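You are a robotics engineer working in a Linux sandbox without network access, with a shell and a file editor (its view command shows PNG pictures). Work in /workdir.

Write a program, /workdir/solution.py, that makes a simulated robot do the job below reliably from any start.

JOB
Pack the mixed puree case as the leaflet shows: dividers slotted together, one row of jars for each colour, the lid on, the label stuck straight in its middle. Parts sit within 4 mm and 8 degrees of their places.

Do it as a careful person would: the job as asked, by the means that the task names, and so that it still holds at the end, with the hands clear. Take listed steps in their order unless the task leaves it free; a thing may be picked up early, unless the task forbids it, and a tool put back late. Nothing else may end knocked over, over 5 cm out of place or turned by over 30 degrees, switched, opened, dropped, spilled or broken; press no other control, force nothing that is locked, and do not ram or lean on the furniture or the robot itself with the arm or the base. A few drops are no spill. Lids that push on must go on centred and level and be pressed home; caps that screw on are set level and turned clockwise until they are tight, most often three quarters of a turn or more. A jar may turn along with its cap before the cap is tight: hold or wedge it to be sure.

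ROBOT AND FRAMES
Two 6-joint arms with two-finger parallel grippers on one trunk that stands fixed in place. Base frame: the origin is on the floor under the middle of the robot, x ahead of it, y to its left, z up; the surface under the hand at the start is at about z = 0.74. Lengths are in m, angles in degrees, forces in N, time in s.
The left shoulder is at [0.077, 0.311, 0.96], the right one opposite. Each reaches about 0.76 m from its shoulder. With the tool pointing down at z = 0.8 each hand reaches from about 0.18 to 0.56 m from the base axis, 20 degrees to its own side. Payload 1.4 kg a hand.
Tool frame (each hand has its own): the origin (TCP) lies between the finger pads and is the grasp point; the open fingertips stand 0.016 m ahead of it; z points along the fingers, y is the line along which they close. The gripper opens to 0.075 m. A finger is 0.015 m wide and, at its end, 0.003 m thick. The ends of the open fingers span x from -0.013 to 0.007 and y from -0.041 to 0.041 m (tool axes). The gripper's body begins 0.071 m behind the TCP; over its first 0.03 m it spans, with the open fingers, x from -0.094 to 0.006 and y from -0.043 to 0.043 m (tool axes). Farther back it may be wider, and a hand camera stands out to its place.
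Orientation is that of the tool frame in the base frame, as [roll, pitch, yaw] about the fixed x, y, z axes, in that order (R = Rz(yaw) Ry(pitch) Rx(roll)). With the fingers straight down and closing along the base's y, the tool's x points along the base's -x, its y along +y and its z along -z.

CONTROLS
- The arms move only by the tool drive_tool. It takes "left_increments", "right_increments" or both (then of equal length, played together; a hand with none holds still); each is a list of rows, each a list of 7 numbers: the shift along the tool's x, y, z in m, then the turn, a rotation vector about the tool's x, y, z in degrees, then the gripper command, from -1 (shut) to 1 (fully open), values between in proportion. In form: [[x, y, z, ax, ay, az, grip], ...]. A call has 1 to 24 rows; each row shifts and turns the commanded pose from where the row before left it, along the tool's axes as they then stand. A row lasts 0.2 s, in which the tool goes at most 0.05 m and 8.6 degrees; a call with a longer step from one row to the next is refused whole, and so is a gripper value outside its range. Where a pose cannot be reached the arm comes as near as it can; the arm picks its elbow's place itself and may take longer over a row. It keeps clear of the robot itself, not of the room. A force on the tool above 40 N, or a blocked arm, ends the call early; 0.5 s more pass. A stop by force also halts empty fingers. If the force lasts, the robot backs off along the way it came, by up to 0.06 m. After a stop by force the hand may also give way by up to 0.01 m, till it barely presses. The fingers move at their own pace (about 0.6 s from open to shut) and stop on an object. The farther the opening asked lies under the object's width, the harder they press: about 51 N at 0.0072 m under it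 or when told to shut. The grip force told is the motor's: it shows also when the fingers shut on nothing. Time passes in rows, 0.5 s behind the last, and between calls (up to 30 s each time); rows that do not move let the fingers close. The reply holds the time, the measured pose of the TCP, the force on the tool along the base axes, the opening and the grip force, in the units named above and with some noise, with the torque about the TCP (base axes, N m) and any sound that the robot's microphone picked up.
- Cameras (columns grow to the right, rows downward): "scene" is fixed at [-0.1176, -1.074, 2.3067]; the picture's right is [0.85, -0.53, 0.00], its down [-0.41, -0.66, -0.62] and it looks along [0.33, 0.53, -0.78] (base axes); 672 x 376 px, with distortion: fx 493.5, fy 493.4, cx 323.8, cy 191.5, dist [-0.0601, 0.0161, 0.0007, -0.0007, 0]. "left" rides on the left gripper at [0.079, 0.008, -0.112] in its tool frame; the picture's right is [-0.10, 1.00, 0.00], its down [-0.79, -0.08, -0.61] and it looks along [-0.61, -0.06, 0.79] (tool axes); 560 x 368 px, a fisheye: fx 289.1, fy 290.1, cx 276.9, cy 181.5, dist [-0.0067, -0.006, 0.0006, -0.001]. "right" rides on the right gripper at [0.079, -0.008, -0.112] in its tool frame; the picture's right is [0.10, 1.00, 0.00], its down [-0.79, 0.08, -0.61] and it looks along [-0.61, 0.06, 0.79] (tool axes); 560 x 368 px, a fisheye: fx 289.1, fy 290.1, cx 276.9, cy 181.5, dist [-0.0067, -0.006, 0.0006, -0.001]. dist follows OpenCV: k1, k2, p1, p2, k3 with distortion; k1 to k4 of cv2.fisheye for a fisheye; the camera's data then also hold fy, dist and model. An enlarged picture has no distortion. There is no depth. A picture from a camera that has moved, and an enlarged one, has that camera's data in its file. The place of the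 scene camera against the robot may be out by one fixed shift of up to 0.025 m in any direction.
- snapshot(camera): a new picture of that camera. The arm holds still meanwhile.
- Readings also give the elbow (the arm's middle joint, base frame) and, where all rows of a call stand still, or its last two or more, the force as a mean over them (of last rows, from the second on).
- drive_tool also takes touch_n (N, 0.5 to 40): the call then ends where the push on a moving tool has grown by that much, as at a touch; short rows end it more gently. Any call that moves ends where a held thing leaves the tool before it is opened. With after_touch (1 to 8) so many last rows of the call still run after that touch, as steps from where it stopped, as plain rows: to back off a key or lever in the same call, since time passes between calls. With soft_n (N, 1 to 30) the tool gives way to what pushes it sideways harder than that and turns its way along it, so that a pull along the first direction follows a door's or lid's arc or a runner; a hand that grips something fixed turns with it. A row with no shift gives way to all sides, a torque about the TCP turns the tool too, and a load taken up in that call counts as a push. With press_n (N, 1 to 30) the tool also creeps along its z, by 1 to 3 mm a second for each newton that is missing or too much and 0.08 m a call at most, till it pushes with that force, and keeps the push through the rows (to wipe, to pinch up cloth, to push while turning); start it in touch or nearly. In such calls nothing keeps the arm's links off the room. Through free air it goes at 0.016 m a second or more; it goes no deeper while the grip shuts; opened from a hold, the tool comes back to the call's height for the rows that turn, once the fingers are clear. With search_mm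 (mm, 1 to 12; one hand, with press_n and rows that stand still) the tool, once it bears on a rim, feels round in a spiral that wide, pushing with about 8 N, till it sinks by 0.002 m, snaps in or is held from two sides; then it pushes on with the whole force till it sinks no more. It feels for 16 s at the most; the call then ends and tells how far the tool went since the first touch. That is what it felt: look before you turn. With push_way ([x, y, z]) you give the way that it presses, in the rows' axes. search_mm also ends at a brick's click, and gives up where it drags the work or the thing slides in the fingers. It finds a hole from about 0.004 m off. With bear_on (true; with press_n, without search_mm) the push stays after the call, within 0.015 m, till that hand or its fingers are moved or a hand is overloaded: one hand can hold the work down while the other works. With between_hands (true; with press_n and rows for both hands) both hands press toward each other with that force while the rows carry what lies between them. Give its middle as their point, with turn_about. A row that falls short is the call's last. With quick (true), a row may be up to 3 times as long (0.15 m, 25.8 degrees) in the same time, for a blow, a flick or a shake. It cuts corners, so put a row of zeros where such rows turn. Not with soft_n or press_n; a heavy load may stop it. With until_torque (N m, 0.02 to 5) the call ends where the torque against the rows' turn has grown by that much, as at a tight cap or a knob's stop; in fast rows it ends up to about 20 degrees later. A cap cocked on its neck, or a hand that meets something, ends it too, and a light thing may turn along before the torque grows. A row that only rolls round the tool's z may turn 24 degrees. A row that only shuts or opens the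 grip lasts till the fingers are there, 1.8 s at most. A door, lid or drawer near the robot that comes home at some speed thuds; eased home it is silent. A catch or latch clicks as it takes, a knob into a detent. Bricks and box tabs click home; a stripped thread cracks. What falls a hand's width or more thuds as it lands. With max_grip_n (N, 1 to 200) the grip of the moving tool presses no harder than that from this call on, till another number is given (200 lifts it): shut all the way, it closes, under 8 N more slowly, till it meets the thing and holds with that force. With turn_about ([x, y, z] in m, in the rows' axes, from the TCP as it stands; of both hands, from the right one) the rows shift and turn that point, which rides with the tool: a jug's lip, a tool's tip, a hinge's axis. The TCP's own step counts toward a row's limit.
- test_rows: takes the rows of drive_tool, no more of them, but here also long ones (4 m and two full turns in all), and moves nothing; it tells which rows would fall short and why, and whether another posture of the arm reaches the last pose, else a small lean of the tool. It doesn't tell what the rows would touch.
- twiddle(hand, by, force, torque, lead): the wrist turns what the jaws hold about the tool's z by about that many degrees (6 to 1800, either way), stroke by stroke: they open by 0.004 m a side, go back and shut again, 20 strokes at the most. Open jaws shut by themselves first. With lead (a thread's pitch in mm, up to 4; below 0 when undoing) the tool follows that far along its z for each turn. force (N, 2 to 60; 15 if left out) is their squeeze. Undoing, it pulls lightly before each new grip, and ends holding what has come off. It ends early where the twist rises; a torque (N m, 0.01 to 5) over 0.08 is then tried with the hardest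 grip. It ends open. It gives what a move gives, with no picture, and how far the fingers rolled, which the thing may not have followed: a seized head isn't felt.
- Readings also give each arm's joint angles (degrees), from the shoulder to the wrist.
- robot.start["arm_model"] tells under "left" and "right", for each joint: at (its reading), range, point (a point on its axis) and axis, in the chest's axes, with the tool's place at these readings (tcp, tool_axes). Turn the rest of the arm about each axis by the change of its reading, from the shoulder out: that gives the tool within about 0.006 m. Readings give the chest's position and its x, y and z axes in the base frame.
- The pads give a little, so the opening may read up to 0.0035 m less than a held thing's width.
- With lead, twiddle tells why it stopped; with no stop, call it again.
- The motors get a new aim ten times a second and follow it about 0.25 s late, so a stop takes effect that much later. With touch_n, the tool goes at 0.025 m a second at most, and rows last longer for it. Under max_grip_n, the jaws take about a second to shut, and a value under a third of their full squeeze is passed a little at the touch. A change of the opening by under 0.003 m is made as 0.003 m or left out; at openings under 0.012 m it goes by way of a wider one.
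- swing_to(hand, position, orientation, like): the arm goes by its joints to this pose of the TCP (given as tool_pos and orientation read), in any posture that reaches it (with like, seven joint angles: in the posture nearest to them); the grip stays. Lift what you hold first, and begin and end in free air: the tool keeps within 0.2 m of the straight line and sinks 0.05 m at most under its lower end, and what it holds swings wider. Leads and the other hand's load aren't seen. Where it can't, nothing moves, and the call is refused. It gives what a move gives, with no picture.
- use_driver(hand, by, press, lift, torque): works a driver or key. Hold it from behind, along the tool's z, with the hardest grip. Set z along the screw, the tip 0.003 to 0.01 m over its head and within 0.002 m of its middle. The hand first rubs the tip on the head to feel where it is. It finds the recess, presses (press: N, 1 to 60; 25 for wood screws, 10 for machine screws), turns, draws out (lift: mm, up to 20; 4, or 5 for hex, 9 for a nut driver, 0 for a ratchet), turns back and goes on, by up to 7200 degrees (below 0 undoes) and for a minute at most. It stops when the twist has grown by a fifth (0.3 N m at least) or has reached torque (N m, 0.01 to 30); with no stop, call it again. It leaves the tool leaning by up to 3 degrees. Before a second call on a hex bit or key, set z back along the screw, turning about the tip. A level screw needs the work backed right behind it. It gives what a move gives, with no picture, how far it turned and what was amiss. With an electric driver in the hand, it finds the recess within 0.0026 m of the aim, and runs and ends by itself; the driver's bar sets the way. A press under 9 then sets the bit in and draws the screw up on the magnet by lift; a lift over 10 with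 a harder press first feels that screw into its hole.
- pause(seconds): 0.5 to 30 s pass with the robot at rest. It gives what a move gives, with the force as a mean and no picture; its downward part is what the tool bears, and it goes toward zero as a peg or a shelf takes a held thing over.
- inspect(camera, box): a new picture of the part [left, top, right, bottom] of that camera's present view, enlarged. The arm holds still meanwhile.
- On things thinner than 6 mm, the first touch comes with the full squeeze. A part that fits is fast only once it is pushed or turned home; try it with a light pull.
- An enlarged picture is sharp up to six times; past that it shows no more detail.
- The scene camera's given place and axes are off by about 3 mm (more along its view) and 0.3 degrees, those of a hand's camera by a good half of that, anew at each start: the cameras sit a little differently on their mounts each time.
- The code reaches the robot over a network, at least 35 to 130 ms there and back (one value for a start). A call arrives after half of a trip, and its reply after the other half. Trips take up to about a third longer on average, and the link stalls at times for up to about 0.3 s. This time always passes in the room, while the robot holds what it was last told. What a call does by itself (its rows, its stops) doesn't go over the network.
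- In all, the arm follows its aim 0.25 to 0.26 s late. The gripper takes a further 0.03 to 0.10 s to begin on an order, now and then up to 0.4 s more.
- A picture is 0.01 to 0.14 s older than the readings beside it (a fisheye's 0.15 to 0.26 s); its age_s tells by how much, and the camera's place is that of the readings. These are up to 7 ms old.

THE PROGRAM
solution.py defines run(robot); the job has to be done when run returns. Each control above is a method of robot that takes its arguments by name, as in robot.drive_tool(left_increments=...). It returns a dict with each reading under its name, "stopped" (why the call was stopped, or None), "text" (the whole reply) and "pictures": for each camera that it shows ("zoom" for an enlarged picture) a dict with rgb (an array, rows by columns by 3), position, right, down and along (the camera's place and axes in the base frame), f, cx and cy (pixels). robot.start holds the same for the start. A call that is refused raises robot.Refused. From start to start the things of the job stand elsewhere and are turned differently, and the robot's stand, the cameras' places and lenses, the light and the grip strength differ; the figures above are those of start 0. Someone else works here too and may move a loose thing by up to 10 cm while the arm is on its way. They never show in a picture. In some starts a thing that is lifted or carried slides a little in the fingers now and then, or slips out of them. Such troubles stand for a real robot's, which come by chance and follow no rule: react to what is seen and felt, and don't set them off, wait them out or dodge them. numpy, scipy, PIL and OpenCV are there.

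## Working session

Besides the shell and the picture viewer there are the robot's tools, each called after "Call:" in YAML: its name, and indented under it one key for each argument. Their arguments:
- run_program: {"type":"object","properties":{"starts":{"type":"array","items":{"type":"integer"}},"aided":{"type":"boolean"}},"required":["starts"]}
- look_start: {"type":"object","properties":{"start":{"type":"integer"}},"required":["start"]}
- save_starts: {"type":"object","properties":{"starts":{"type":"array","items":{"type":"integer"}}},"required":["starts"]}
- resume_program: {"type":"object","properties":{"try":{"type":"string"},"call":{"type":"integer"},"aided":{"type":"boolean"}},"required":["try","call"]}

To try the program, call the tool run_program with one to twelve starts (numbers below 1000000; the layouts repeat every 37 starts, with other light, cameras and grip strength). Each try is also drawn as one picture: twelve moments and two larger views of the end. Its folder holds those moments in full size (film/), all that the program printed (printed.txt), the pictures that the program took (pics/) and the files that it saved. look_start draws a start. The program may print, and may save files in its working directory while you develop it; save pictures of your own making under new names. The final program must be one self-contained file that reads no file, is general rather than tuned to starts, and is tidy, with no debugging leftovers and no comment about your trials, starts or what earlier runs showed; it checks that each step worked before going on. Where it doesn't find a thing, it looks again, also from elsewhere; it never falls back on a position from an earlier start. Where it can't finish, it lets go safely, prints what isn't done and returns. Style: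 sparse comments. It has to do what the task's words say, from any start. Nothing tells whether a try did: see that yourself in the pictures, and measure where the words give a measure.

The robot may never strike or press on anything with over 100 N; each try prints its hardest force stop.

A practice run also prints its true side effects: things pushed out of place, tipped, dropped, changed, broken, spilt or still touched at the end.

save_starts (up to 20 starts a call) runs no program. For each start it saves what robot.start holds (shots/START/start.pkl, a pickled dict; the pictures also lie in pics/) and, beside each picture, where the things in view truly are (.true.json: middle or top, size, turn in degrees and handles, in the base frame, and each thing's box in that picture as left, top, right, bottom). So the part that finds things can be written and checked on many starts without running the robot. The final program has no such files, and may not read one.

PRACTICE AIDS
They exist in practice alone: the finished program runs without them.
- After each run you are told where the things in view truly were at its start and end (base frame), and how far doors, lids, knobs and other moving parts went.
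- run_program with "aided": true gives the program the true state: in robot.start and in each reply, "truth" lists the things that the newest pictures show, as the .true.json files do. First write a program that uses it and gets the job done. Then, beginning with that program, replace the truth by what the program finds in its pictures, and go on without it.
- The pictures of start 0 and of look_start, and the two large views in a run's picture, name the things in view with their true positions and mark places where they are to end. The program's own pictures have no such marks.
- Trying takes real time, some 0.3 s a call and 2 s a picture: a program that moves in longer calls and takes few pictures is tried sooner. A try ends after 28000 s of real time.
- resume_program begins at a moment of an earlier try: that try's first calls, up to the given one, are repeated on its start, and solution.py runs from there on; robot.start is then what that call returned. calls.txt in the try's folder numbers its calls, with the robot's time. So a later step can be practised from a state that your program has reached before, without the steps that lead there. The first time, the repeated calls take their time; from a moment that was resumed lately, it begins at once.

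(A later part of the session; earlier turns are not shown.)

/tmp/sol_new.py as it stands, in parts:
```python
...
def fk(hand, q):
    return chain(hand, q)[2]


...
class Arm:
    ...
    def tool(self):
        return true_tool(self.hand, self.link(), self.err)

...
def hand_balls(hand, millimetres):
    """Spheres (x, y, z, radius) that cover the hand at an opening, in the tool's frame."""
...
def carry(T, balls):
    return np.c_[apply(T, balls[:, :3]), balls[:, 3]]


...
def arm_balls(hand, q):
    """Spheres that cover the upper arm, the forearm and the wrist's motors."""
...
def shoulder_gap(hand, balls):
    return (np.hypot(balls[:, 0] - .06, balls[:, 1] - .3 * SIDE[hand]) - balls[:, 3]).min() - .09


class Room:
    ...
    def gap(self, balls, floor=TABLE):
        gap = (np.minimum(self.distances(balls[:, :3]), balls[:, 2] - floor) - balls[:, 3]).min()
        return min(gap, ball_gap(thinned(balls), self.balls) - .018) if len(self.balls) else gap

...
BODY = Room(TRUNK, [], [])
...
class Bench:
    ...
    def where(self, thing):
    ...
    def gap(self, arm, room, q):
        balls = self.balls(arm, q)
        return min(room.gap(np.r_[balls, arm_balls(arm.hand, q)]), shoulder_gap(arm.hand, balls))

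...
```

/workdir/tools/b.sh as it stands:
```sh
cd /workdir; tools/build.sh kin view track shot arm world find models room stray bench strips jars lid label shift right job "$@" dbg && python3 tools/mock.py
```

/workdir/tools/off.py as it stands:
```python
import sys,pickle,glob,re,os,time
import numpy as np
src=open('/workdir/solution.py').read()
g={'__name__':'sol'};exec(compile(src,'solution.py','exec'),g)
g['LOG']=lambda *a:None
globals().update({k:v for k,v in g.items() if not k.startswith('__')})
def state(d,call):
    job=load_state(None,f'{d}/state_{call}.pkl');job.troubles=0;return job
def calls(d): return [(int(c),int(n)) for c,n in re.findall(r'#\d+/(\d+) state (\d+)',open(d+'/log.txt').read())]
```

View /workdir/runs/084_start159/film.png

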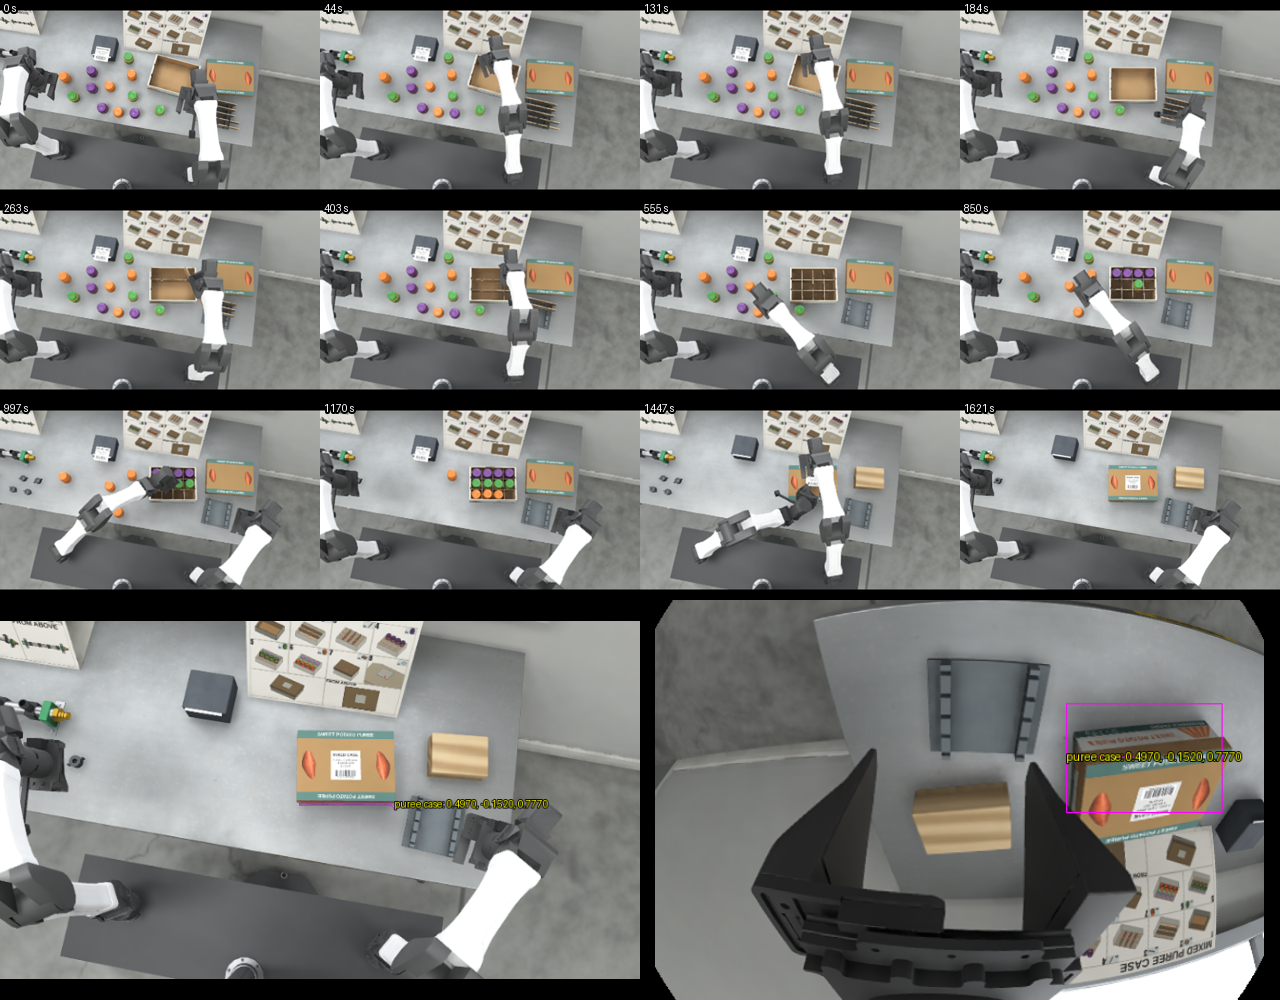

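```bash
cd /workdir/runs; grep -v "press" 084_start159/log.txt | cut -c1-170; sed -n '/^#16[5-9]\//,/^#172\//p' 083_start155/log.txt | grep -v " sink" | cut -c1-220 | head -40
```

```text
#0/922 state 2
#1/925 lid on n161/172 odd0.8
#1/925 corners [-0.7 -0.8 -1.1 -1.2] [ 1.4 -0. ]
#2/935 lid on n163/175 odd0.8
#2/935 state 1
#2/935 state 1
#2/938 outlook 0.8261 0.7205
#3/940 check right lid n100/101 odd0.5
#4/942 sight n100/100 odd0.3 n78/81 odd1.7 (0.0045 0.0354 0.0129|[-37.4   2.4  -2.3])
#4/946 hover 8.451 [0.4 0.1 0.9]
#5/947 sight n100/100 odd0.8 n53/53 odd0.7 (-0.0001 0.0367 0.0068|[-38.6   2.9  -2. ])
#5/949 hover 9.402 [-0.3 -0.   0.1]
#6/950 sight n100/100 odd0.4 n53/53 odd0.4 (-0.0008 0.0387 0.0043|[-37.9   3.3  -1.5])
#6/951 hover 8.973 [ 0.1  0.6 -0.2]
#7/957 sight n105/105 odd0.5 n30/37 odd0.7 (0.0002 0.0407 -0.0007|[-15.6   0.1   0.3])
#7/957 lay 30.38 [0. 0. 0.] [0.2 0.4 1.7]
#8/959 sight n108/109 odd0.5 n30/37 odd0.6 (-0.0010 0.0399 -0.0003|[-10.8   0.1   0.7])
#8/959 lay 20.88 [-0.4 -0.5  0. ] [0.6 0.1 0.2]
#9/961 sight n110/110 odd0.5 n30/37 odd0.7 (-0.0004 0.0408 -0.0003|[-6.1  0.   0.2])
#9/961 lay 11 [-0.5 -0.1  0. ] [-0.2 -0.3 -0.3]
#9/961 note pin (0.5184 -0.1470 0.8345|[ 180.    16.  -131.6])
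#9/964 crept [ 0.8 -0.4  1.6]
#9/969 settled [ 0.2  0.1 -0.5]
#9/970 pinned [-0.   0.3 -1. ]
#10/981 check right lid n137/137 odd0.8
#10/981 sight n137/137 odd0.3 n92/92 odd0.8 (-0.0006 0.0374 0.0012|[0.9 0.2 0.3])
#10/981 laid (-0.0004 -0.0006 0.0006|[0.9 0.2 0.3])
#11/1036 check right lid n144/144 odd0.6
#11/1036 sight n144/144 odd0.3 n92/92 odd0.7 (-0.0005 0.0373 0.0010|[0.6 0.3 0.3])
#11/1036 laid (-0.0003 -0.0007 0.0006|[0.6 0.3 0.3])
#165/925 check left orange jar 4 n63/89 odd1.6
#166/927 check left orange jar 4 n71/84 odd1.4
#166/927 on cap [0.4 0.5 0.6]
#166/928 width 0.0441
#168/933 slide [ 0.6  0.5 -0.7] 0.6972 0.7101
#168/933 check left case n32/47 odd0.5
#168/953 text ["left hand out of reach, approached as far as the arm can: row 1 (row 1: the arm would meet the robot's body; short by 0.005 m and 1.0 degrees)"]
#168/953 stopped left a pose is out of reach
#168/953 note trouble a pose is out of reach
#168/953 state 3
#169/965 check right case n102/102 odd0.6
#170/967 check right case n115/115 odd0.7
#171/971 slide [ 0.  -0.5 -1.7] 0.6336 0.6756
#171/971 check left case n30/42 odd0.1
#171/995 text ["left hand out of reach, approached as far as the arm can: row 1 (row 1: the arm would meet the robot's body; short by 0.007 m and 1.0 degrees)"]
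#171/995 stopped left a pose is out of reach
#171/995 note trouble a pose is out of reach
#171/995 state 3
#172/1007 check right case n105/105 odd0.4
```

```bash
cd /workdir/tools; cat ../src/jars.py | sed -n 1,190p; cat > t_body7.py <<'E'
from off import *
np.set_printoptions(precision=3,suppress=True,linewidth=200)
for c in (953,995):
    job=state('/workdir/runs/083_start155',c);a=job.left
    for name,T in (('true',a.tool()),('nominal',fk('left',a.q))):
        H=carry(T,hand_balls('left',round(a.opening*1000)));g=np.array([BODY.gap(b[None],0) for b in H]);i=g.argmin()
        print(c,name,T[:3,3],g[i].round(4),H[i],hand_balls('left',44)[i],'sh',shoulder_gap('left',H).round(4),'arm',BODY.gap(arm_balls('left',a.q)).round(4))
    print(job.where(job.case)[:2,3])
E
./b.sh x3; python t_body7.py
```

```text
TILTS = (8, 16, 24, 32, 40, 48, 56, 64)
WIDE_JAWS, EASED_JAWS = .064, .048
AROUND = np.array([(0, 0), (3.5, 0), (-3.5, 0), (0, 3), (0, -3), (6.5, 0), (-6.5, 0)]) / 1000


def on_cap(P, heading, tilt):
    """The hand's pose on the cap of a jar that stands at P."""
    lowest = 1 / max(cos(D(tilt)) / .008, abs(sin(D(tilt))) / .01)
    return pose(np.add(P, [0, 0, .0562 + lowest]), aim(heading, D(tilt))) @ inv(PAD)


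def held_tilt(in_hand):
    return atan2(-in_hand[0, 2], -in_hand[2, 2])


def carrying(in_hand, P, heading, lean=0.):
    """The hand's pose that has a held jar's foot at P, the jar leaning toward the heading."""
    R = aim(heading, held_tilt(in_hand) - lean)
    return pose(P - R @ in_hand[:3, 3], R)


class Jars(Dividers):
    """Carries the jars into their cells, by way of the table where no one arm can."""

    def cells(self, colour):
        c = self.case
        row = self.far_side * (1 - list(Jar.HUES).index(colour))
        return [pose([(i - 1.5) * c.PITCH, row * c.PITCH, c.FLOOR]) for i in range(4)]

    def holds(self, arm, room, P, opening, drops=(0,), rise=.095):
        """For each tilt, the best way to hold a jar at P: its cost, heading and height."""
        for tilt in TILTS if reach(P, [arm.hand]) < .73 else ():
            best = 9,
            failures = sum(a is arm and abs(t - tilt) < 9 and np.linalg.norm(Q - P) < .02 for a, t, Q in self.tried)
            for turn in sorted(range(-90, 91, 10), key=abs):
                heading = radial(arm.hand, P) + D(turn)
                T = on_cap(P, heading, tilt)
                cost = abs(turn) / 90 + abs(tilt - 16) / 30 + 1.5 * failures * (self.troubles > 1)
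                if cost > best[0] or not self.reaches(arm, T, rise):
                    continue
                for drop in drops:
                    gap = self.leeway(arm, room, raised(T, drop), opening)
                    if gap > .0008:
                        best = min(best, (cost + drop / .006 + .003 / gap, heading, drop))
            if len(best) == 3:
                yield (arm, tilt), best

    def picks(self, jar, P=None):
        P = self.where(jar)[:3, 3] if P is None else P
        return dict(way for arm in self.arms.values()
                    for way in self.holds(arm, self.room(arm, [jar], True), P, WIDE_JAWS + .004))

    def puts(self, cell):
        P = (self.where(self.case) @ cell)[:3, 3]
        for arm in (self.right, self.left):
            yield from self.holds(arm, self.room(arm, alone=True), P, EASED_JAWS - .002, np.arange(0, .019, .003), .09)

    def free_spots(self, jar):
        """Clear places on the table, well inside the ground that the job's things stood on."""
        room = self.room(self.left, [jar], True)
        hull = ConvexHull(self.ground).equations
        spots = [np.array([x, y, TABLE]) for x in np.arange(.25, .63, .025) for y in np.arange(-.45, .5, .025)]
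        return [P for P in spots if (hull[:, :2] @ P[:2] + hull[:, 2]).max() < 0
                and room.gap(np.array([[*P[:2], z, .0255] for z in (.75, .79)]), 0) > .035]

    def plan_detour(self, jar, picks, puts):
        """A spot where one hold can set the jar down and another can take it on."""
        def rough(P):
            return sum(max(reach(P, [arm.hand for arm, _ in ways]), .38) ** 2 for ways in (picks, puts))
        plans = []
        for P in sorted(self.free_spots(jar), key=rough)[:40:2]:
            there = self.picks(jar, P)
            first, second = [[(ways[k][0] + there[k][0], k) for k in ways if k in there] for ways in (picks, puts)]
            if first and second:
                cost, key = min(first, key=lambda way: way[0])
                plans.append((cost + min(way[0] for way in second), key, P, there[key][1]))
            if len(plans) == 4:
                break
        return min(plans, key=lambda plan: plan[0])[1:] if plans else None

    def hidden(self, shot, jar):
        """Whether too little of a jar's outline is in sight to judge by."""
        W, eye = self.where(jar), shot.camera()[:3, 3]
        P = apply(W, jar.edges(apply(inv(W), eye))[:, :3])
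        return (shot.at(shot.free, P)[1] & ~self.room(shot.arm, [jar], True).hides(eye, P)).sum() < 2 * jar.enough

    def lift_jar(self, arm, jar, heading, tilt):
        def grip(shot, share):
            self.cal.loosen(jar.name)
            if not (self.check(shot, jar, share) or self.hidden(shot, jar)):
                raise Trouble(f'the {jar.name} is not where it was')
            return on_cap(self.where(jar)[:3, 3], heading, tilt)
        self.park(arm.partner)
        arm.fingers(WIDE_JAWS)
        P = self.where(jar)[:3, 3]
        self.tried.append((arm, tilt, P))
        shot = self.look(arm, P + [0, 0, .05], .19, np.degrees(heading - radial(arm.hand, P)), min(tilt + 25, 60))
        self.travel(arm, raised(grip(shot, .55), .035))
        arm.line(raised(grip(self.picture(arm), .4), .002), .008)
        T = grip(self.picture(arm), .4)
        arm.settle(T, .0015)
        LOG('on cap', arm.miss(T)[0] * 1e3)
        width = arm.fingers(0, 50, 4)
        LOG('width', width)
        if not .04 < width < .047:
            arm.fingers(WIDE_JAWS, rows=3)
            raise Trouble(f'the fingers missed the cap of the {jar.name}')
        self.take(arm, jar)
        self.standing.remove(jar)
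        arm.came = [raised(T, .04), T, raised(T, .09)]
        arm.line(raised(arm.tool(), .09), .012)

    def cell_jar(self, arm, jar, cell, heading, drop):
        def goal(height, offset=(0, 0)):
            return carrying(arm.in_hand, apply(self.where(self.case) @ cell, [*offset, height]), heading)
        self.tried.append((arm, np.degrees(held_tilt(arm.in_hand)), apply(self.where(self.case), cell[:3, 3])))
        self.travel(arm, goal(.088))
        inward = -np.sign(cell[:2, 3]) * (abs(cell[:2, 3]) > .05)
        around = AROUND @ rz(yaw_of(self.where(self.case)) - heading)[:2, :2]
        for offsets in (around[:3], around):
            self.line_up(arm)
            try:
                self.feel_down(arm, goal, (.08, .066, .063), arm.in_hand[:3, 3], offsets + .002 * inward)
                self.feel_down(arm, goal, (.06, max(drop + .003, .018), drop), arm.in_hand[:3, 3], offsets - .001 * inward)
                break
            except Caught:
                arm.line(goal(.088), .006)
        else:
            raise Trouble(f'the {jar.name} does not go into its cell')
        self.packed[jar] = cell
        self.let_go(arm, EASED_JAWS)
        self.cal.loosen('case')
        arm.line(raised(arm.tool(), .06), .01)
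        shot = self.look(arm, self.where(jar)[:3, 3] + [0, 0, .068], .24, 0, 30)
        self.confirm(arm, self.case, shot)
        if not jar.shows_cap(shot, self.where(jar)):
            raise Trouble(f'the {jar.name} is not seen in its cell')

    def stand_jar(self, arm, jar, P, heading):
        self.travel(arm, carrying(arm.in_hand, P + [0, 0, .088], heading))
        self.measure_held(self.picture(arm))
        arm.through([carrying(arm.in_hand, P + [0, 0, z], heading) for z in (.012, -.001)], .007)
        self.let_go(arm, WIDE_JAWS)
        self.stand(jar, pose(P))
        arm.line(raised(arm.tool(), .06), .01)
        if not self.check(self.picture(arm), jar, .55):
            raise Trouble(f'the {jar.name} does not stand where it was put')

    def open_cells(self, colour):
        return [c for c in self.cells(colour) if not any(np.allclose(c, T) for T in self.packed.values())]

    def count_cells(self, shots):
        """Bring the list of packed jars in line with the caps that are seen in the cells."""
        for colour in Jar.HUES:
            jars = [jar for jar in self.jars if jar.colour == colour and jar not in (self.left.held, self.right.held)]
            known = [self.packed.pop(jar) for jar in jars if jar in self.packed]
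            jars.sort(key=lambda jar: jar in self.standing)
            for cell in self.cells(colour):
                seen = {jars[0].shows_cap(shot, self.where(self.case) @ cell) for shot in shots} if jars else {False}
                if True in seen or (False not in seen and any(np.allclose(cell, T) for T in known)):
                    self.packed[jars.pop(0)] = cell
        self.standing = [thing for thing in self.standing if thing not in self.packed]

    def pack_jar(self):
        """Bring the next jar into its row, or a step nearer to it."""
        colour = next(jar.colour for jar in self.jars if jar not in self.packed)
        jars = [jar for jar in self.standing if isinstance(jar, Jar) and jar.colour == colour]
        if not jars:
            raise Trouble(f'a {colour} jar is not to be seen')
        cells = self.open_cells(colour)
        picks, puts = [self.picks(jar) for jar in jars], [dict(self.puts(cell)) for cell in cells]
        best = [[min(((a[k][0] + b[k][0], k) for k in a if k in b), key=lambda way: way[0], default=(15, None))
                 for b in puts] for a in picks]
        costs = np.array([[way[0] for way in row] for row in best])
        i, j = min(zip(*linear_sum_assignment(costs)), key=lambda pair: costs[pair] + 50 * (not picks[pair[0]]))
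        key = best[i][j][1]
        if key:
            LOG('direct', jars[i].name, key[0].hand, key[1], picks[i][key], puts[j][key], cells[j][:2, 3] * 1e3)
            self.lift_jar(key[0], jars[i], picks[i][key][1], key[1])
            self.cell_jar(key[0], jars[i], cells[j], *puts[j][key][1:])
            return
        plan = picks[i] and puts[j] and self.plan_detour(jars[i], picks[i], puts[j])
        if not plan:
            raise Trouble(f'there is no way to bring the {jars[i].name} to its cell')
        key, P, heading = plan
        LOG('detour', jars[i].name, key[0].hand, key[1], P * 1e3)
        self.lift_jar(key[0], jars[i], picks[i][key][1], key[1])
        self.stand_jar(key[0], jars[i], P, heading)
ok
953 true [ 0.204 -0.065  0.822] 0.0064 [ 0.17  -0.05   0.857  0.   ] [-0.033 -0.03  -0.024  0.   ] sh 0.2519 arm 0.0553
953 nominal [ 0.212 -0.063  0.824] 0.0136 [ 0.178 -0.049  0.86   0.   ] [-0.033 -0.03  -0.024  0.   ] sh 0.2524 arm 0.0553
[ 0.297 -0.041]
995 true [ 0.203 -0.066  0.827] 0.0046 [ 0.168 -0.051  0.861  0.   ] [-0.033 -0.03  -0.024  0.   ] sh 0.2519 arm 0.0528
995 nominal [ 0.21  -0.064  0.829] 0.0115 [ 0.175 -0.05   0.864  0.   ] [-0.033 -0.03  -0.024  0.   ] sh 0.2524 arm 0.0528
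[ 0.298 -0.041]
```

```bash
cd /workdir/tools; cat ../src/strips.py
```

```text
SIDEWAYS = (0, .0025, -.0025, .005, -.005)
IN_PINCH, TURNED = np.diag([.003, .001, .005, .005, .06, .005]) ** 2, np.linspace(-.4, .4, 9)


class Dividers(Bench):
    """Takes the strips from their rack and slots them into the case."""

    def seat(self, strip):
        c = self.case
        if strip.long:
            return pose([0, (strip.index - .5) * c.PITCH, c.FLOOR + strip.h])
        return pose([(strip.index - 3) * c.PITCH, 0, c.FLOOR + strip.h], rz(np.pi / 2))

    def strip_seats(self, strip, G):
        """The strip's poses in the case that a hand at G on it can reach, the best first."""
        arm, C = self.right, self.where(self.case)
        seats = [T for T in (self.seat(strip), self.seat(strip) @ HALF_TURN) if self.reaches(arm, C @ T @ G, .09)
                 and self.fits(arm, self.room(arm, [strip], True), C @ T @ G, .012, .003)]
        return sorted(seats, key=lambda T: -arm.solve(raised(C @ T @ G, .05))[1])

    def plan_strip(self, strip):
        """The hand's poses on a strip that also reach its place, the best first."""
        arm, start = self.right, self.where(strip)
        room = self.room(arm, [strip], alone=True)
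        options = [(abs(tilt - 13) / 15 + back / .04, tilt, back) for tilt in range(0, 51, 5)
                   for back in ((.016, .0285, .04, .075) if strip.long else (.005, .057))]
        for (rise, margin), (_, tilt, back) in product(((.085, .06), (.045, .01)), sorted(options)):
            G = pose([-back, 0, -.017], aim(0, D(tilt))) @ inv(TIP)
            if not self.strip_seats(strip, G):
                continue
            grips = [F @ G for F in (pose(), HALF_TURN)
                     if self.reaches(arm, start @ F @ G, rise, margin) and self.fits(arm, room, start @ F @ G, .02, .003)]
            if grips:
                return sorted(grips, key=lambda G: -arm.solve(start @ G)[1])
        return []

    def fetch_strip(self, strip):
        arm = self.right
        arm.fingers(.075)
        self.confirm(arm, self.rack, self.look(arm, self.where(strip)[:3, 3], .2, 0, 28))
        grips = self.plan_strip(strip)
        if not grips:
            raise Trouble(f'the place of the {strip.name} is out of reach')
        G = grips[0]
        arm.fingers(.02)
        self.travel(arm, raised(self.where(strip) @ G, .04))
        T = self.last_look(arm, self.rack, .35) @ strip.in_rack @ G
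        arm.line(T, .008)
        arm.settle(T, .0012)
        if not .001 < arm.fingers(0, 50, 4) < .005:
            arm.fingers(.02)
            raise Trouble(f'the fingers missed the {strip.name}')
        self.take(arm, strip)
        self.strip_grip = arm.in_hand
        self.rack.strips.remove(strip)
        rise = .075 if self.reaches(arm, T, .08, .01) else .04
        arm.came = [raised(T, .04), T, raised(T, rise)]
        arm.line(raised(arm.tool(), rise), .012)

    def watch_strip(self, strip):
        """The other hand measures from the side how the held strip has turned in the fingers."""
        arm, eye = self.right, self.left
        middle = apply(inv(self.where(self.case)) @ arm.tool(), arm.in_hand[:3, 3])
        if self.stand_by(eye, self.case, middle, (.27, 0, 40), lambda: [arm.tool()]):
            if self.watch(arm, self.picture(eye), Face(strip, arm.tool(), arm.in_hand), IN_PINCH, TURNED):
                arm.first = self.picture(arm), arm.in_hand
            elif self.troubles < 2:
                raise Trouble(f'the {strip.name} is not seen in the hand')
        self.park(eye)

    def draw_out(self):
        """Pull a caught strip out while the other hand holds the case down by its rim."""
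        arm, other = self.right, self.left
        depth = TABLE + Case.H + arm.held.h - (arm.tool() @ arm.in_hand)[2, 3]
        T = raised(arm.tool(), depth + next((r for r in (.045, .03) if self.reaches(arm, arm.tool(), depth + r, .005)), .015))
        rim = [[s * x, t * y, Case.H] for x, y in ((.1165, .06), (.085, .086), (.028, .086)) for s in (1, -1) for t in (1, -1)]
        points = sorted(apply(self.where(self.case), rim), key=lambda P: reach(P, ['left']))
        other.line(self.poise(other, points[:6], .01, self.room(other, [self.case, *self.packed], coming=[T])), .003, 3)
        arm.line(T, .004)

    def slot_strip(self, strip):
        """Dip the near end in, move it to its wall, then level the strip and lower it."""
        arm, rim = self.right, self.case.H - self.case.FLOOR
        seat = max((self.seat(strip) @ F for F in (pose(), HALF_TURN)),
                   key=lambda T: arm.solve(raised(self.where(self.case) @ T @ inv(self.strip_grip), .05))[1])
        near = np.sign(self.strip_grip[0, 0])
        corner = pose([near * strip.a, 0, -strip.h])

        def goal(height, side=0., out=.0005, lean=0.):
            T = self.where(self.case) @ seat @ corner @ pose([near * out, side, height], ry(near * lean))
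            return T @ inv(corner) @ inv(arm.in_hand)

        def dipped(height, side=0., out=-.002):
            return goal(height, side, out, .021 / (2 * strip.a))
        for _ in range(4):
            self.travel(arm, dipped(rim + .016 + .03 * self.reaches(arm, dipped(rim + .016), .03, .01)))
            self.measure_held(self.picture(arm))
            if self.troubles or strip.slid:
                self.watch_strip(strip)
            arm.line(dipped(rim + .016), .008)
            above = self.line_up(arm)
            if not strip.slid:
                break
        end, middle = apply(arm.in_hand, corner[:3, 3]), arm.in_hand[:3, 3]
        try:
            side = self.feel_down(arm, dipped, (rim + .008, rim - .006, rim - .01), end, SIDEWAYS, .003)
            arm.through([dipped(rim - .011, side, .002), goal(rim - .014, side, .002)], .003)
            side = self.feel_down(arm, goal, (rim - .015, rim - .019, rim - .023), middle, (0, *SIDEWAYS))
            T = strip.after_slide(above, self.picture(arm), arm.in_hand)
            if T is not None and abs(difference(arm.in_hand, T)[4]) > .09:
                raise Caught(f'one end of the {strip.name} is caught')
            self.feel_down(arm, goal, (rim - .024, .01, 0), middle, (side / 2, *SIDEWAYS))
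        except Caught:
            self.draw_out()
            raise
        self.let_go(arm, .014)
        self.packed[strip] = seat
        self.cal.loosen('case')
        arm.line(raised(arm.tool(), .07), .012)

    def seated(self, strip):
        """Whether the strip is seen standing in its grooves; it is pressed down if not."""
        arm = self.right
        arm.fingers(.075)
        for turn in (0, 40, -40):
            shot = self.look(arm, self.where(self.case)[:3, 3] + [0, 0, .06], .22, turn, 25)
            self.confirm(arm, self.case, shot)
            T = self.where(self.case) @ self.seat(strip)
            if strip.shows_top(shot, T, .0015):
                return True
            if strip.shows_top(shot, raised(T, .008), .006):
                self.press(apply(T, [[x * strip.a, 0, 0] for x in (-.4, .4)]), .003)
        return False

    def find_strip(self, strip):
        """A strip that has left the fingers stands in its rack again, or in its grooves."""
        shot = self.look(self.right, self.where(self.rack)[:3, 3] + [0, 0, .05], .2, 0, 28)
        if strip.shows_top(shot, self.where(self.rack) @ strip.in_rack, .002):
            self.rack.strips.insert(0, strip)
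        elif self.seated(strip):
            self.packed[strip] = self.seat(strip)
        else:
            raise Trouble(f'the {strip.name} is neither in its rack nor in its place')

    def pack_strip(self):
        strip = next(s for s in self.strips if s not in self.packed)
        if strip in self.rack.strips:
            self.fetch_strip(strip)
        if not self.right.held:
            return self.find_strip(strip)
        self.slot_strip(strip)
        if not self.seated(strip):
            del self.packed[strip]
            raise Trouble(f'the {strip.name} is not seen in its place')
```

```bash
cd /workdir; ls; ls src tools; wc -l src/*.py; grep -n "def plan_shift" -A70 src/shift.py
```

```text
calib.pkl
final_069.py
layouts
pairs.pkl
pics
runs
shots
solution.py
src
start0
tools
src:
arm.py
bench.py
dbg.py
find.py
head.py
jars.py
job.py
kin.py
label.py
lid.py
models.py
right.py
room.py
shift.py
shot.py
stray.py
strips.py
track.py
view.py
world.py
x0.py
x1.py
x2.py
x3.py
x4.py
x5.py
x6.py
xb.py
xh.py
xk.py
xl.py
xm.py
xp.py
xq.py
xr.py
xs.py
xt.py
xu.py
xv.py
xw.py

tools:
b.sh
both.sh
brief.sh
build.sh
cal.py
calib.py
dev.py
dims.py
e1.py
ed.py
final.py
lab.sh
mklay.py
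mkpairs.py
mock.py
mont.py
off.py
ov.py
pics.py
reach.py
res.sh
sim.py
simall.sh
st.py
stubs.py
t_arr.py
t_back.py
t_body.py
t_body2.py
t_body3.py
t_body4.py
t_body5.py
t_body6.py
t_body7.py
t_cal.py
t_cal2.py
t_cal3.py
t_case.py
t_cnt.py
t_d.py
t_drop.py
t_f.py
t_face.py
t_find.py
t_fing.py
t_fing2.py
t_flip.py
t_g.py
t_gap.py
t_gap2.py
t_gap3.py
t_grips.py
t_groove.py
t_hang.py
t_held.py
t_inside.py
t_jar.py
t_jar2.py
t_lab.py
t_lab069.py
t_label.py
t_label2.py
t_label3.py
t_lay.py
t_lid.py
t_lid2.py
t_lid3.py
t_m.py
t_map.py
t_map2.py
t_moved.py
t_p.py
t_packed.py
t_pin.py
t_pin2.py
t_pin3.py
t_q.py
t_rack.py
t_rel.py
t_res.py
t_right.py
t_self.py
t_self2.py
t_self3.py
t_self4.py
t_sight.py
t_sl.py
t_sl2.py
t_slide.py
t_slip.py
t_strain.py
t_stray.py
t_strip.py
t_strip2.py
t_tmp.py
t_top.py
t_truth.py
t_vp.py
t_w.py
t_w2.py
t_w3.py
t_w4.py
t_w5.py
zooms.py
   232 src/arm.py
   457 src/bench.py
    71 src/dbg.py
    57 src/find.py
     5 src/head.py
   190 src/jars.py
   102 src/job.py
   108 src/kin.py
   214 src/label.py
   234 src/lid.py
   268 src/models.py
   172 src/right.py
    96 src/room.py
   205 src/shift.py
   128 src/shot.py
    65 src/stray.py
   156 src/strips.py
   113 src/track.py
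    32 src/view.py
    87 src/world.py
    30 src/x0.py
    81 src/x1.py
    34 src/x2.py
     0 src/x3.py
    22 src/x4.py
    11 src/x5.py
    39 src/x6.py
    40 src/xb.py
    24 src/xh.py
    32 src/xk.py
    11 src/xl.py
    37 src/xm.py
    26 src/xp.py
    29 src/xq.py
     9 src/xr.py
    44 src/xs.py
    42 src/xt.py
    27 src/xu.py
    42 src/xv.py
     7 src/xw.py
  3579 total
90:    def plan_shift(self, budget, *demands):
91-        """The nearest pose of the case that suits, the jars in its way, and a hand's grip to slide it by."""
92-        C, turns = self.where(self.case), [0] if self.loaded() else range(-24, 25, 8)
93-        steps = np.array([0, .015, .03, .044, .06, .08, .1, .125, .15, .18])
94-        moves = [(np.hypot(dx, dy) / .04 + 1.5 * (np.hypot(dx, dy) > .045) + abs(turn) / 25, dx, dy, turn) for turn in turns
95-                 for dx in np.r_[steps, -steps[1:]] for dy in (0, .03, -.03, .06, -.06, .1, -.1)]
96-        best, deadline = (budget, None), time.process_time() + 90
97-        for cost, dx, dy, turn in sorted(moves)[1:]:
98-            if cost > best[0] or time.process_time() > deadline:
99-                break
100-            T = pose(C[:3, 3] + [dx, dy, 0], rz(D(turn)) @ C[:3, :3])
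101-            met = self.in_the_way(T)
102-            if cost + len(met) < best[0] and all(isinstance(thing, Jar) for thing in met) and self.workable(T, *demands, met):
103-                met += [jar for jar in self.shadowed(T, .012) if jar not in met]
104-                if cost + len(met) < best[0] and self.plan_slide(T, met) and all(self.plan_clear(jar, T) for jar in met):
105-                    best = cost + len(met), (T, met)
106-        return best[1]
107-
108-    def plan_slide(self, case, gone=()):
109-        """A free hand and its grip on a wall for sliding the case to a pose."""
110-        C, load, plans = self.where(self.case), sum(thing.weight for thing in self.packed), []
111-        way = (inv(C) @ case)[:3, 3]
112-        for arm in self.arms.values():
113-            rooms = [trial.room(arm, gone, True) for trial in (self, self.imagine(case))]
114-            for G in wall_grips() if not arm.held else ():
115-                if all(self.reaches(arm, T @ G, .04) and self.fits(arm, room, T @ G, WALL_JAWS, .001)
116-                       for T, room in zip((C, case), rooms)):
117-                    lever = abs(np.cross(way, G[:3, 3])[2]) / (np.linalg.norm(way) + .001)
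118-                    plans.append(((.3 + load) * lever / .03 + .2 / min(arm.solve(T @ G)[1] for T in (C, case)), arm, G))
119-        return self.choose(plans) if plans else None
120-
121-    def plan_clear(self, jar, case):
122-        """A way to stand a jar where the case won't meet it: hand, tilt, heading, spot and heading there."""
123-        picks, later = self.picks(jar), self.imagine(case)
124-        clear = {tuple(P) for P in later.free_spots(jar)}
125-        spots = [P for P in self.free_spots(jar) if picks and tuple(P) in clear]
126-        for P in sorted(spots, key=lambda P: np.linalg.norm(P - self.where(jar)[:3, 3]) + 4 * max(reach(P) - .45, 0)):
127-            there = self.picks(jar, P)
128-            ways = [(picks[key][0] + there[key][0], key) for key in picks if key in there and not key[0].held]
129-            if ways and later.picks(jar, P):
130-                key = min(ways, key=lambda way: way[0])[1]
131-                return *key, picks[key][1], P, there[key][1]
132-        return None
133-
134-    def clear_jar(self, jar, case):
135-        plan = self.plan_clear(jar, case)
136-        if plan is None:
137-            raise Trouble(f'there is nowhere to put the {jar.name}')
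138-        arm, tilt, heading, *there = plan
139-        LOG('clear', jar.name, there[0] * 1e3)
140-        self.lift_jar(arm, jar, heading, tilt)
141-        self.stand_jar(arm, jar, *there)
142-
143-    def slide_case(self, case):
144-        plan = self.plan_slide(case)
145-        if plan is None:
146-            raise Trouble('there is no way to slide the case')
147-        arm, G = plan
148-        self.park(arm.partner)
149-        self.cal.loosen('case')
150-        self.circle(arm, self.case, [(0, 33, .24)])
151-        C = self.where(self.case)
152-        LOG('note', 'slide', arm.hand, C, case, G)
153-        arm.fingers(WALL_JAWS)
154-        self.travel(arm, raised(C @ G, .04))
155-        C = self.last_look(arm, self.case, .35)
156-        arm.line(C @ G, .006)
157-        arm.settle(C @ G, .0015)
158-        learnt = arm.bias.copy(), arm.friction.copy()
159-        try:
160-            if not .001 < arm.fingers(0, 40, 4) < .012:
```

```bash
cd /workdir; sed -n 1,90p src/shift.py; sed -n 160,205p src/shift.py; cat src/job.py; grep -n "BODY" src/*.py | head -30
```

```text
WALL_JAWS = .016
STANDARDS = (7, .11, 1.9), (99, .075, 50)


def wall_grips():
    """The hand's poses on the top of the case's walls."""
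    c = Case
    places = [(x, (c.B + c.OUTER[1]) / 2, 0) for x in (0, -c.PITCH, c.PITCH, -.09, .09)]
    places += [((c.A + c.OUTER[0]) / 2, y, np.pi / 2) for y in (0, -c.PITCH / 2, c.PITCH / 2, -.06, .06)]
    for (x, y, heading), F, back, tilt in product(places, (pose(), HALF_TURN), (0, np.pi), D([16, 5, 28, 40])):
        yield F @ pose([x, y, c.H - .013], aim(heading + back, tilt)) @ inv(TIP)


class Shifting(Labelling):
    """Slides the case a little where the hands can't do all the work at its place."""

    def imagine(self, case, gone=()):
        """A copy of what is known, with the case at another pose and some things gone from the table."""
        trial = copy(self)
        trial.cal, trial.packed = copy(self.cal), dict(self.packed)
        trial.standing = [thing for thing in self.standing if thing not in gone]
        trial.cal.x, trial.cal.P = self.cal.x.copy(), self.cal.P.copy()
        trial.cal.put('case', case)
        return trial

    def loaded(self):
        return sum(thing.weight for thing in self.packed) > .4

    def can_pick(self, jar, gone=()):
        P = self.where(jar)[:3, 3]
        return any(any(self.holds(arm, self.room(arm, [jar, *gone], True), P, WIDE_JAWS + .004))
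                   for arm in self.arms.values())

    def shadowed(self, case, spare=0.):
        """The jars that the case would keep the hands from, at a pose or that much nearer to them."""
        jars = []
        for jar in self.standing:
            way = (self.where(jar) - case)[:3, 3]
            if isinstance(jar, Jar) and np.linalg.norm(way) < .3:
                trial = self.imagine(shifted(case, spare * way / np.linalg.norm(way)))
                trial.margin += 5 * spare
                if not trial.can_pick(jar) and self.can_pick(jar, [self.case, *self.packed]):
                    jars.append(jar)
        return jars

    def workable(self, case, lid_holds, margin, strain, gone=()):
        """Whether all that is left to do can be done with the case at that pose."""
        trial, arm = self.imagine(case, self.jars), self.right
        trial.margin = margin
        if arm.held is self.lid:
            if not trial.lid_put(lid_paths(arm.in_hand), trial.room(arm, alone=True), strain):
                return False
        elif not any(trial.lid_plans(lid_holds, strain)):
            return False
        trial.standing = [thing for thing in self.standing if thing not in gone]
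        for strip in self.strips:
            if strip in self.rack.strips and not trial.plan_strip(strip):
                return False
            if arm.held is strip and not trial.strip_seats(strip, inv(arm.in_hand)):
                return False
            trial.packed[strip] = self.seat(strip)
        trial = trial.imagine(case, self.jars)
        for colour in Jar.HUES:
            jars = [jar for jar in self.jars if jar.colour == colour and jar not in self.packed]
            trial.packed.update(zip(jars, self.open_cells(colour)))
            for jar in jars:
                cell = trial.packed.pop(jar)
                if not any(trial.puts(cell)):
                    return False
                trial.packed[jar] = cell
        return any(trial.label_plans(raised(case, Case.H + Lid.WALL)))

    def in_the_way(self, case):
        """The things that the case would meet on its way to a pose."""
        stages = [between(self.where(self.case), case, s) for s in (.25, .5, .75, 1)]
        balls = np.concatenate([carry(T, outline_balls(Case.solids)) for T in stages])
        met = []
        for thing in self.standing:
            T = self.where(thing)
            if isinstance(thing, Jar):
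                if np.hypot(*(balls[:, :2] - T[:2, 3]).T).min() < .04:
                    met.append(thing)
            elif thing is not self.case:
                if (abs(apply(inv(T), balls[:, :3])[:, :2]) < thing.GROUND).all(1).any():
                    met.append(thing)
        return met

    def plan_shift(self, budget, *demands):
            if not .001 < arm.fingers(0, 40, 4) < .012:
                raise Trouble('the fingers missed the wall of the case')
            lead = np.zeros(3)
            for _ in range(7):
                arm.line(shifted(case @ G, lead), .004)
                short = arm.miss(case @ G)[0] * [1, 1, 0]
                LOG('slid', arm.opening, short * 1e3, lead * 1e3)
                if np.linalg.norm(short) < .003 or short @ lead < 0:
                    break
                lead += short * min(1, .012 / np.linalg.norm(short))
        finally:
            arm.bias, arm.friction = learnt
            arm.relax()
            arm.fingers(WALL_JAWS, rows=3)
            self.stand(self.case, arm.tool() @ inv(G))
        arm.line(raised(arm.tool(), .05), .008)
        arm.fingers(.075)
        self.circle(arm, self.case, [(0, 33, .26), (25, 28, .22)])
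        self.park(arm)

    def unblock(self):
        """Move a jar aside that keeps the hands from all jars of the next colour."""
        jars = [jar for jar in self.jars if jar in self.standing]
        due = [jar for jar in jars if jar.colour == jars[0].colour]
        if not any(map(self.can_pick, due)):
            for jar, other in product(due, jars[len(due):]):
                if self.can_pick(jar, [other]) and self.can_pick(other):
                    return self.clear_jar(other, self.where(self.case))

    def arrange(self):
        """See to it that the case stands where the hands can finish it."""
        holds = self.lid_holds() if self.lid in self.standing else []
        for _ in range(4):
            case = self.where(self.case)
            standards, self.arranged = STANDARDS[self.arranged:], True
            for budget, margin, strain in standards:
                if self.workable(case, holds, .07, 1.1 * strain) and not self.shadowed(case, .002):
                    return
                if plan := self.plan_shift(budget, holds, margin, strain):
                    break
            else:
                return
            case, jars = plan
            for jar in jars:
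                self.clear_jar(jar, case)
            self.slide_case(case)


class Job(Righting):
    def get_clear(self):
        for arm in sorted(self.arms.values(), key=lambda arm: arm.tool()[2, 3], reverse=self.troubles % 3 < 2):
            self.withdraw(arm)
            self.park(arm)

    def look_again(self):
        free = [arm for arm in (self.right, self.left) if not arm.held]
        close, wide = [], []
        for arm in free:
            arm.fingers(.075)
            self.cal.loosen('case', .004, .03)
            close += self.circle(arm, self.case, [(0, 33, .26), (20, 25, .24)])
            if len(free) == 2:
                wide += self.tour(arm, WIDE + MORE[:2] if self.troubles < 3 else WIDE + MORE)
            self.park(arm)
        if wide:
            self.count_cells(close)
            self.count_jars(close + wide)
            self.find_strays(close + wide)

    def take_stock(self):
        """Look at whatever is unknown or may have changed, and make room for the work."""
        if self.troubles:
            self.get_clear()
        if self.lid_on:
            return
        if self.surveyed:
            self.look_again()
        else:
            self.survey()
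        if self.right.held is self.lid:
            if self.troubles < 4 and self.workable(self.where(self.case), [], .03, 50):
                return
            self.return_lid()
        busy = self.left.held or self.right.held
        if not (self.strays or busy and self.troubles in (3, 5)):
            self.arrange()
        if not (self.strays or busy):
            self.unblock()

    def undone(self):
        parts = [thing.name for thing in self.strips + self.jars if thing not in self.packed]
        return parts + ['lid'] * (not self.closed) + ['label'] * (not self.stuck)

    def next_step(self):
        if any(isinstance(arm.held, Jar) for arm in self.arms.values()):
            return self.unload_jar
        if self.strays and not self.right.held:
            return self.right_jar
        if any(strip not in self.packed for strip in self.strips):
            return self.pack_strip
        if any(jar not in self.packed for jar in self.jars):
            return self.pack_jar
        return self.stick_label if self.closed else self.close_case

    def attempt(self, step):
        """Run a step; gives what went wrong, if anything."""
        try:
            step()
        except (RuntimeError, ValueError, LookupError, TypeError, cv2.error, self.robot.Refused) as why:
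            LOG('note', 'trouble', str(why) if isinstance(why, Trouble) else traceback.format_exc())
            return str(why) or 'an unforeseen fault'
        return None

    def work(self):
        """Take the steps in their order; after trouble, take stock and go on. Gives the reason for giving up."""
        why, fewest = not self.surveyed, 99
        for _ in range(90):
            LOG('state', self)
            why = why and self.attempt(self.take_stock) or self.attempt(self.next_step())
            if self.stuck:
                return None
            if why:
                self.troubles += 1
            elif len(self.undone()) < fewest:
                self.troubles, self.tried, fewest = 0, [], len(self.undone())
            if self.troubles > 6:
                return why
        return 'the work does not get on'

    def finish(self):
        """Set down what is held, and take both hands away."""
        for troubles in range(3):
            self.troubles = troubles
            self.attempt(self.get_clear)
            for arm in self.arms.values():
                if arm.held:
                    self.attempt(lambda: self.put_back(arm))
            if not (self.attempt(self.get_clear) or self.left.held or self.right.held):
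                return


def run(robot):
    job = Job(robot)
    LOG('job', job)
    why = job.work()
    job.finish()
    if why:
        print(f'Not done: {", ".join(job.undone())}. Gave up because {why}.')
src/bench.py:7:BODY = Room(TRUNK, [], [])
src/label.py:51:                        and all(self.allows(arm, BODY, P, .012, self.margin / 12) for P in path[2:])):
src/lid.py:55:                            (self.leeway(arm, BODY, fk(arm.hand, q), .036) - .003) / .012)
```

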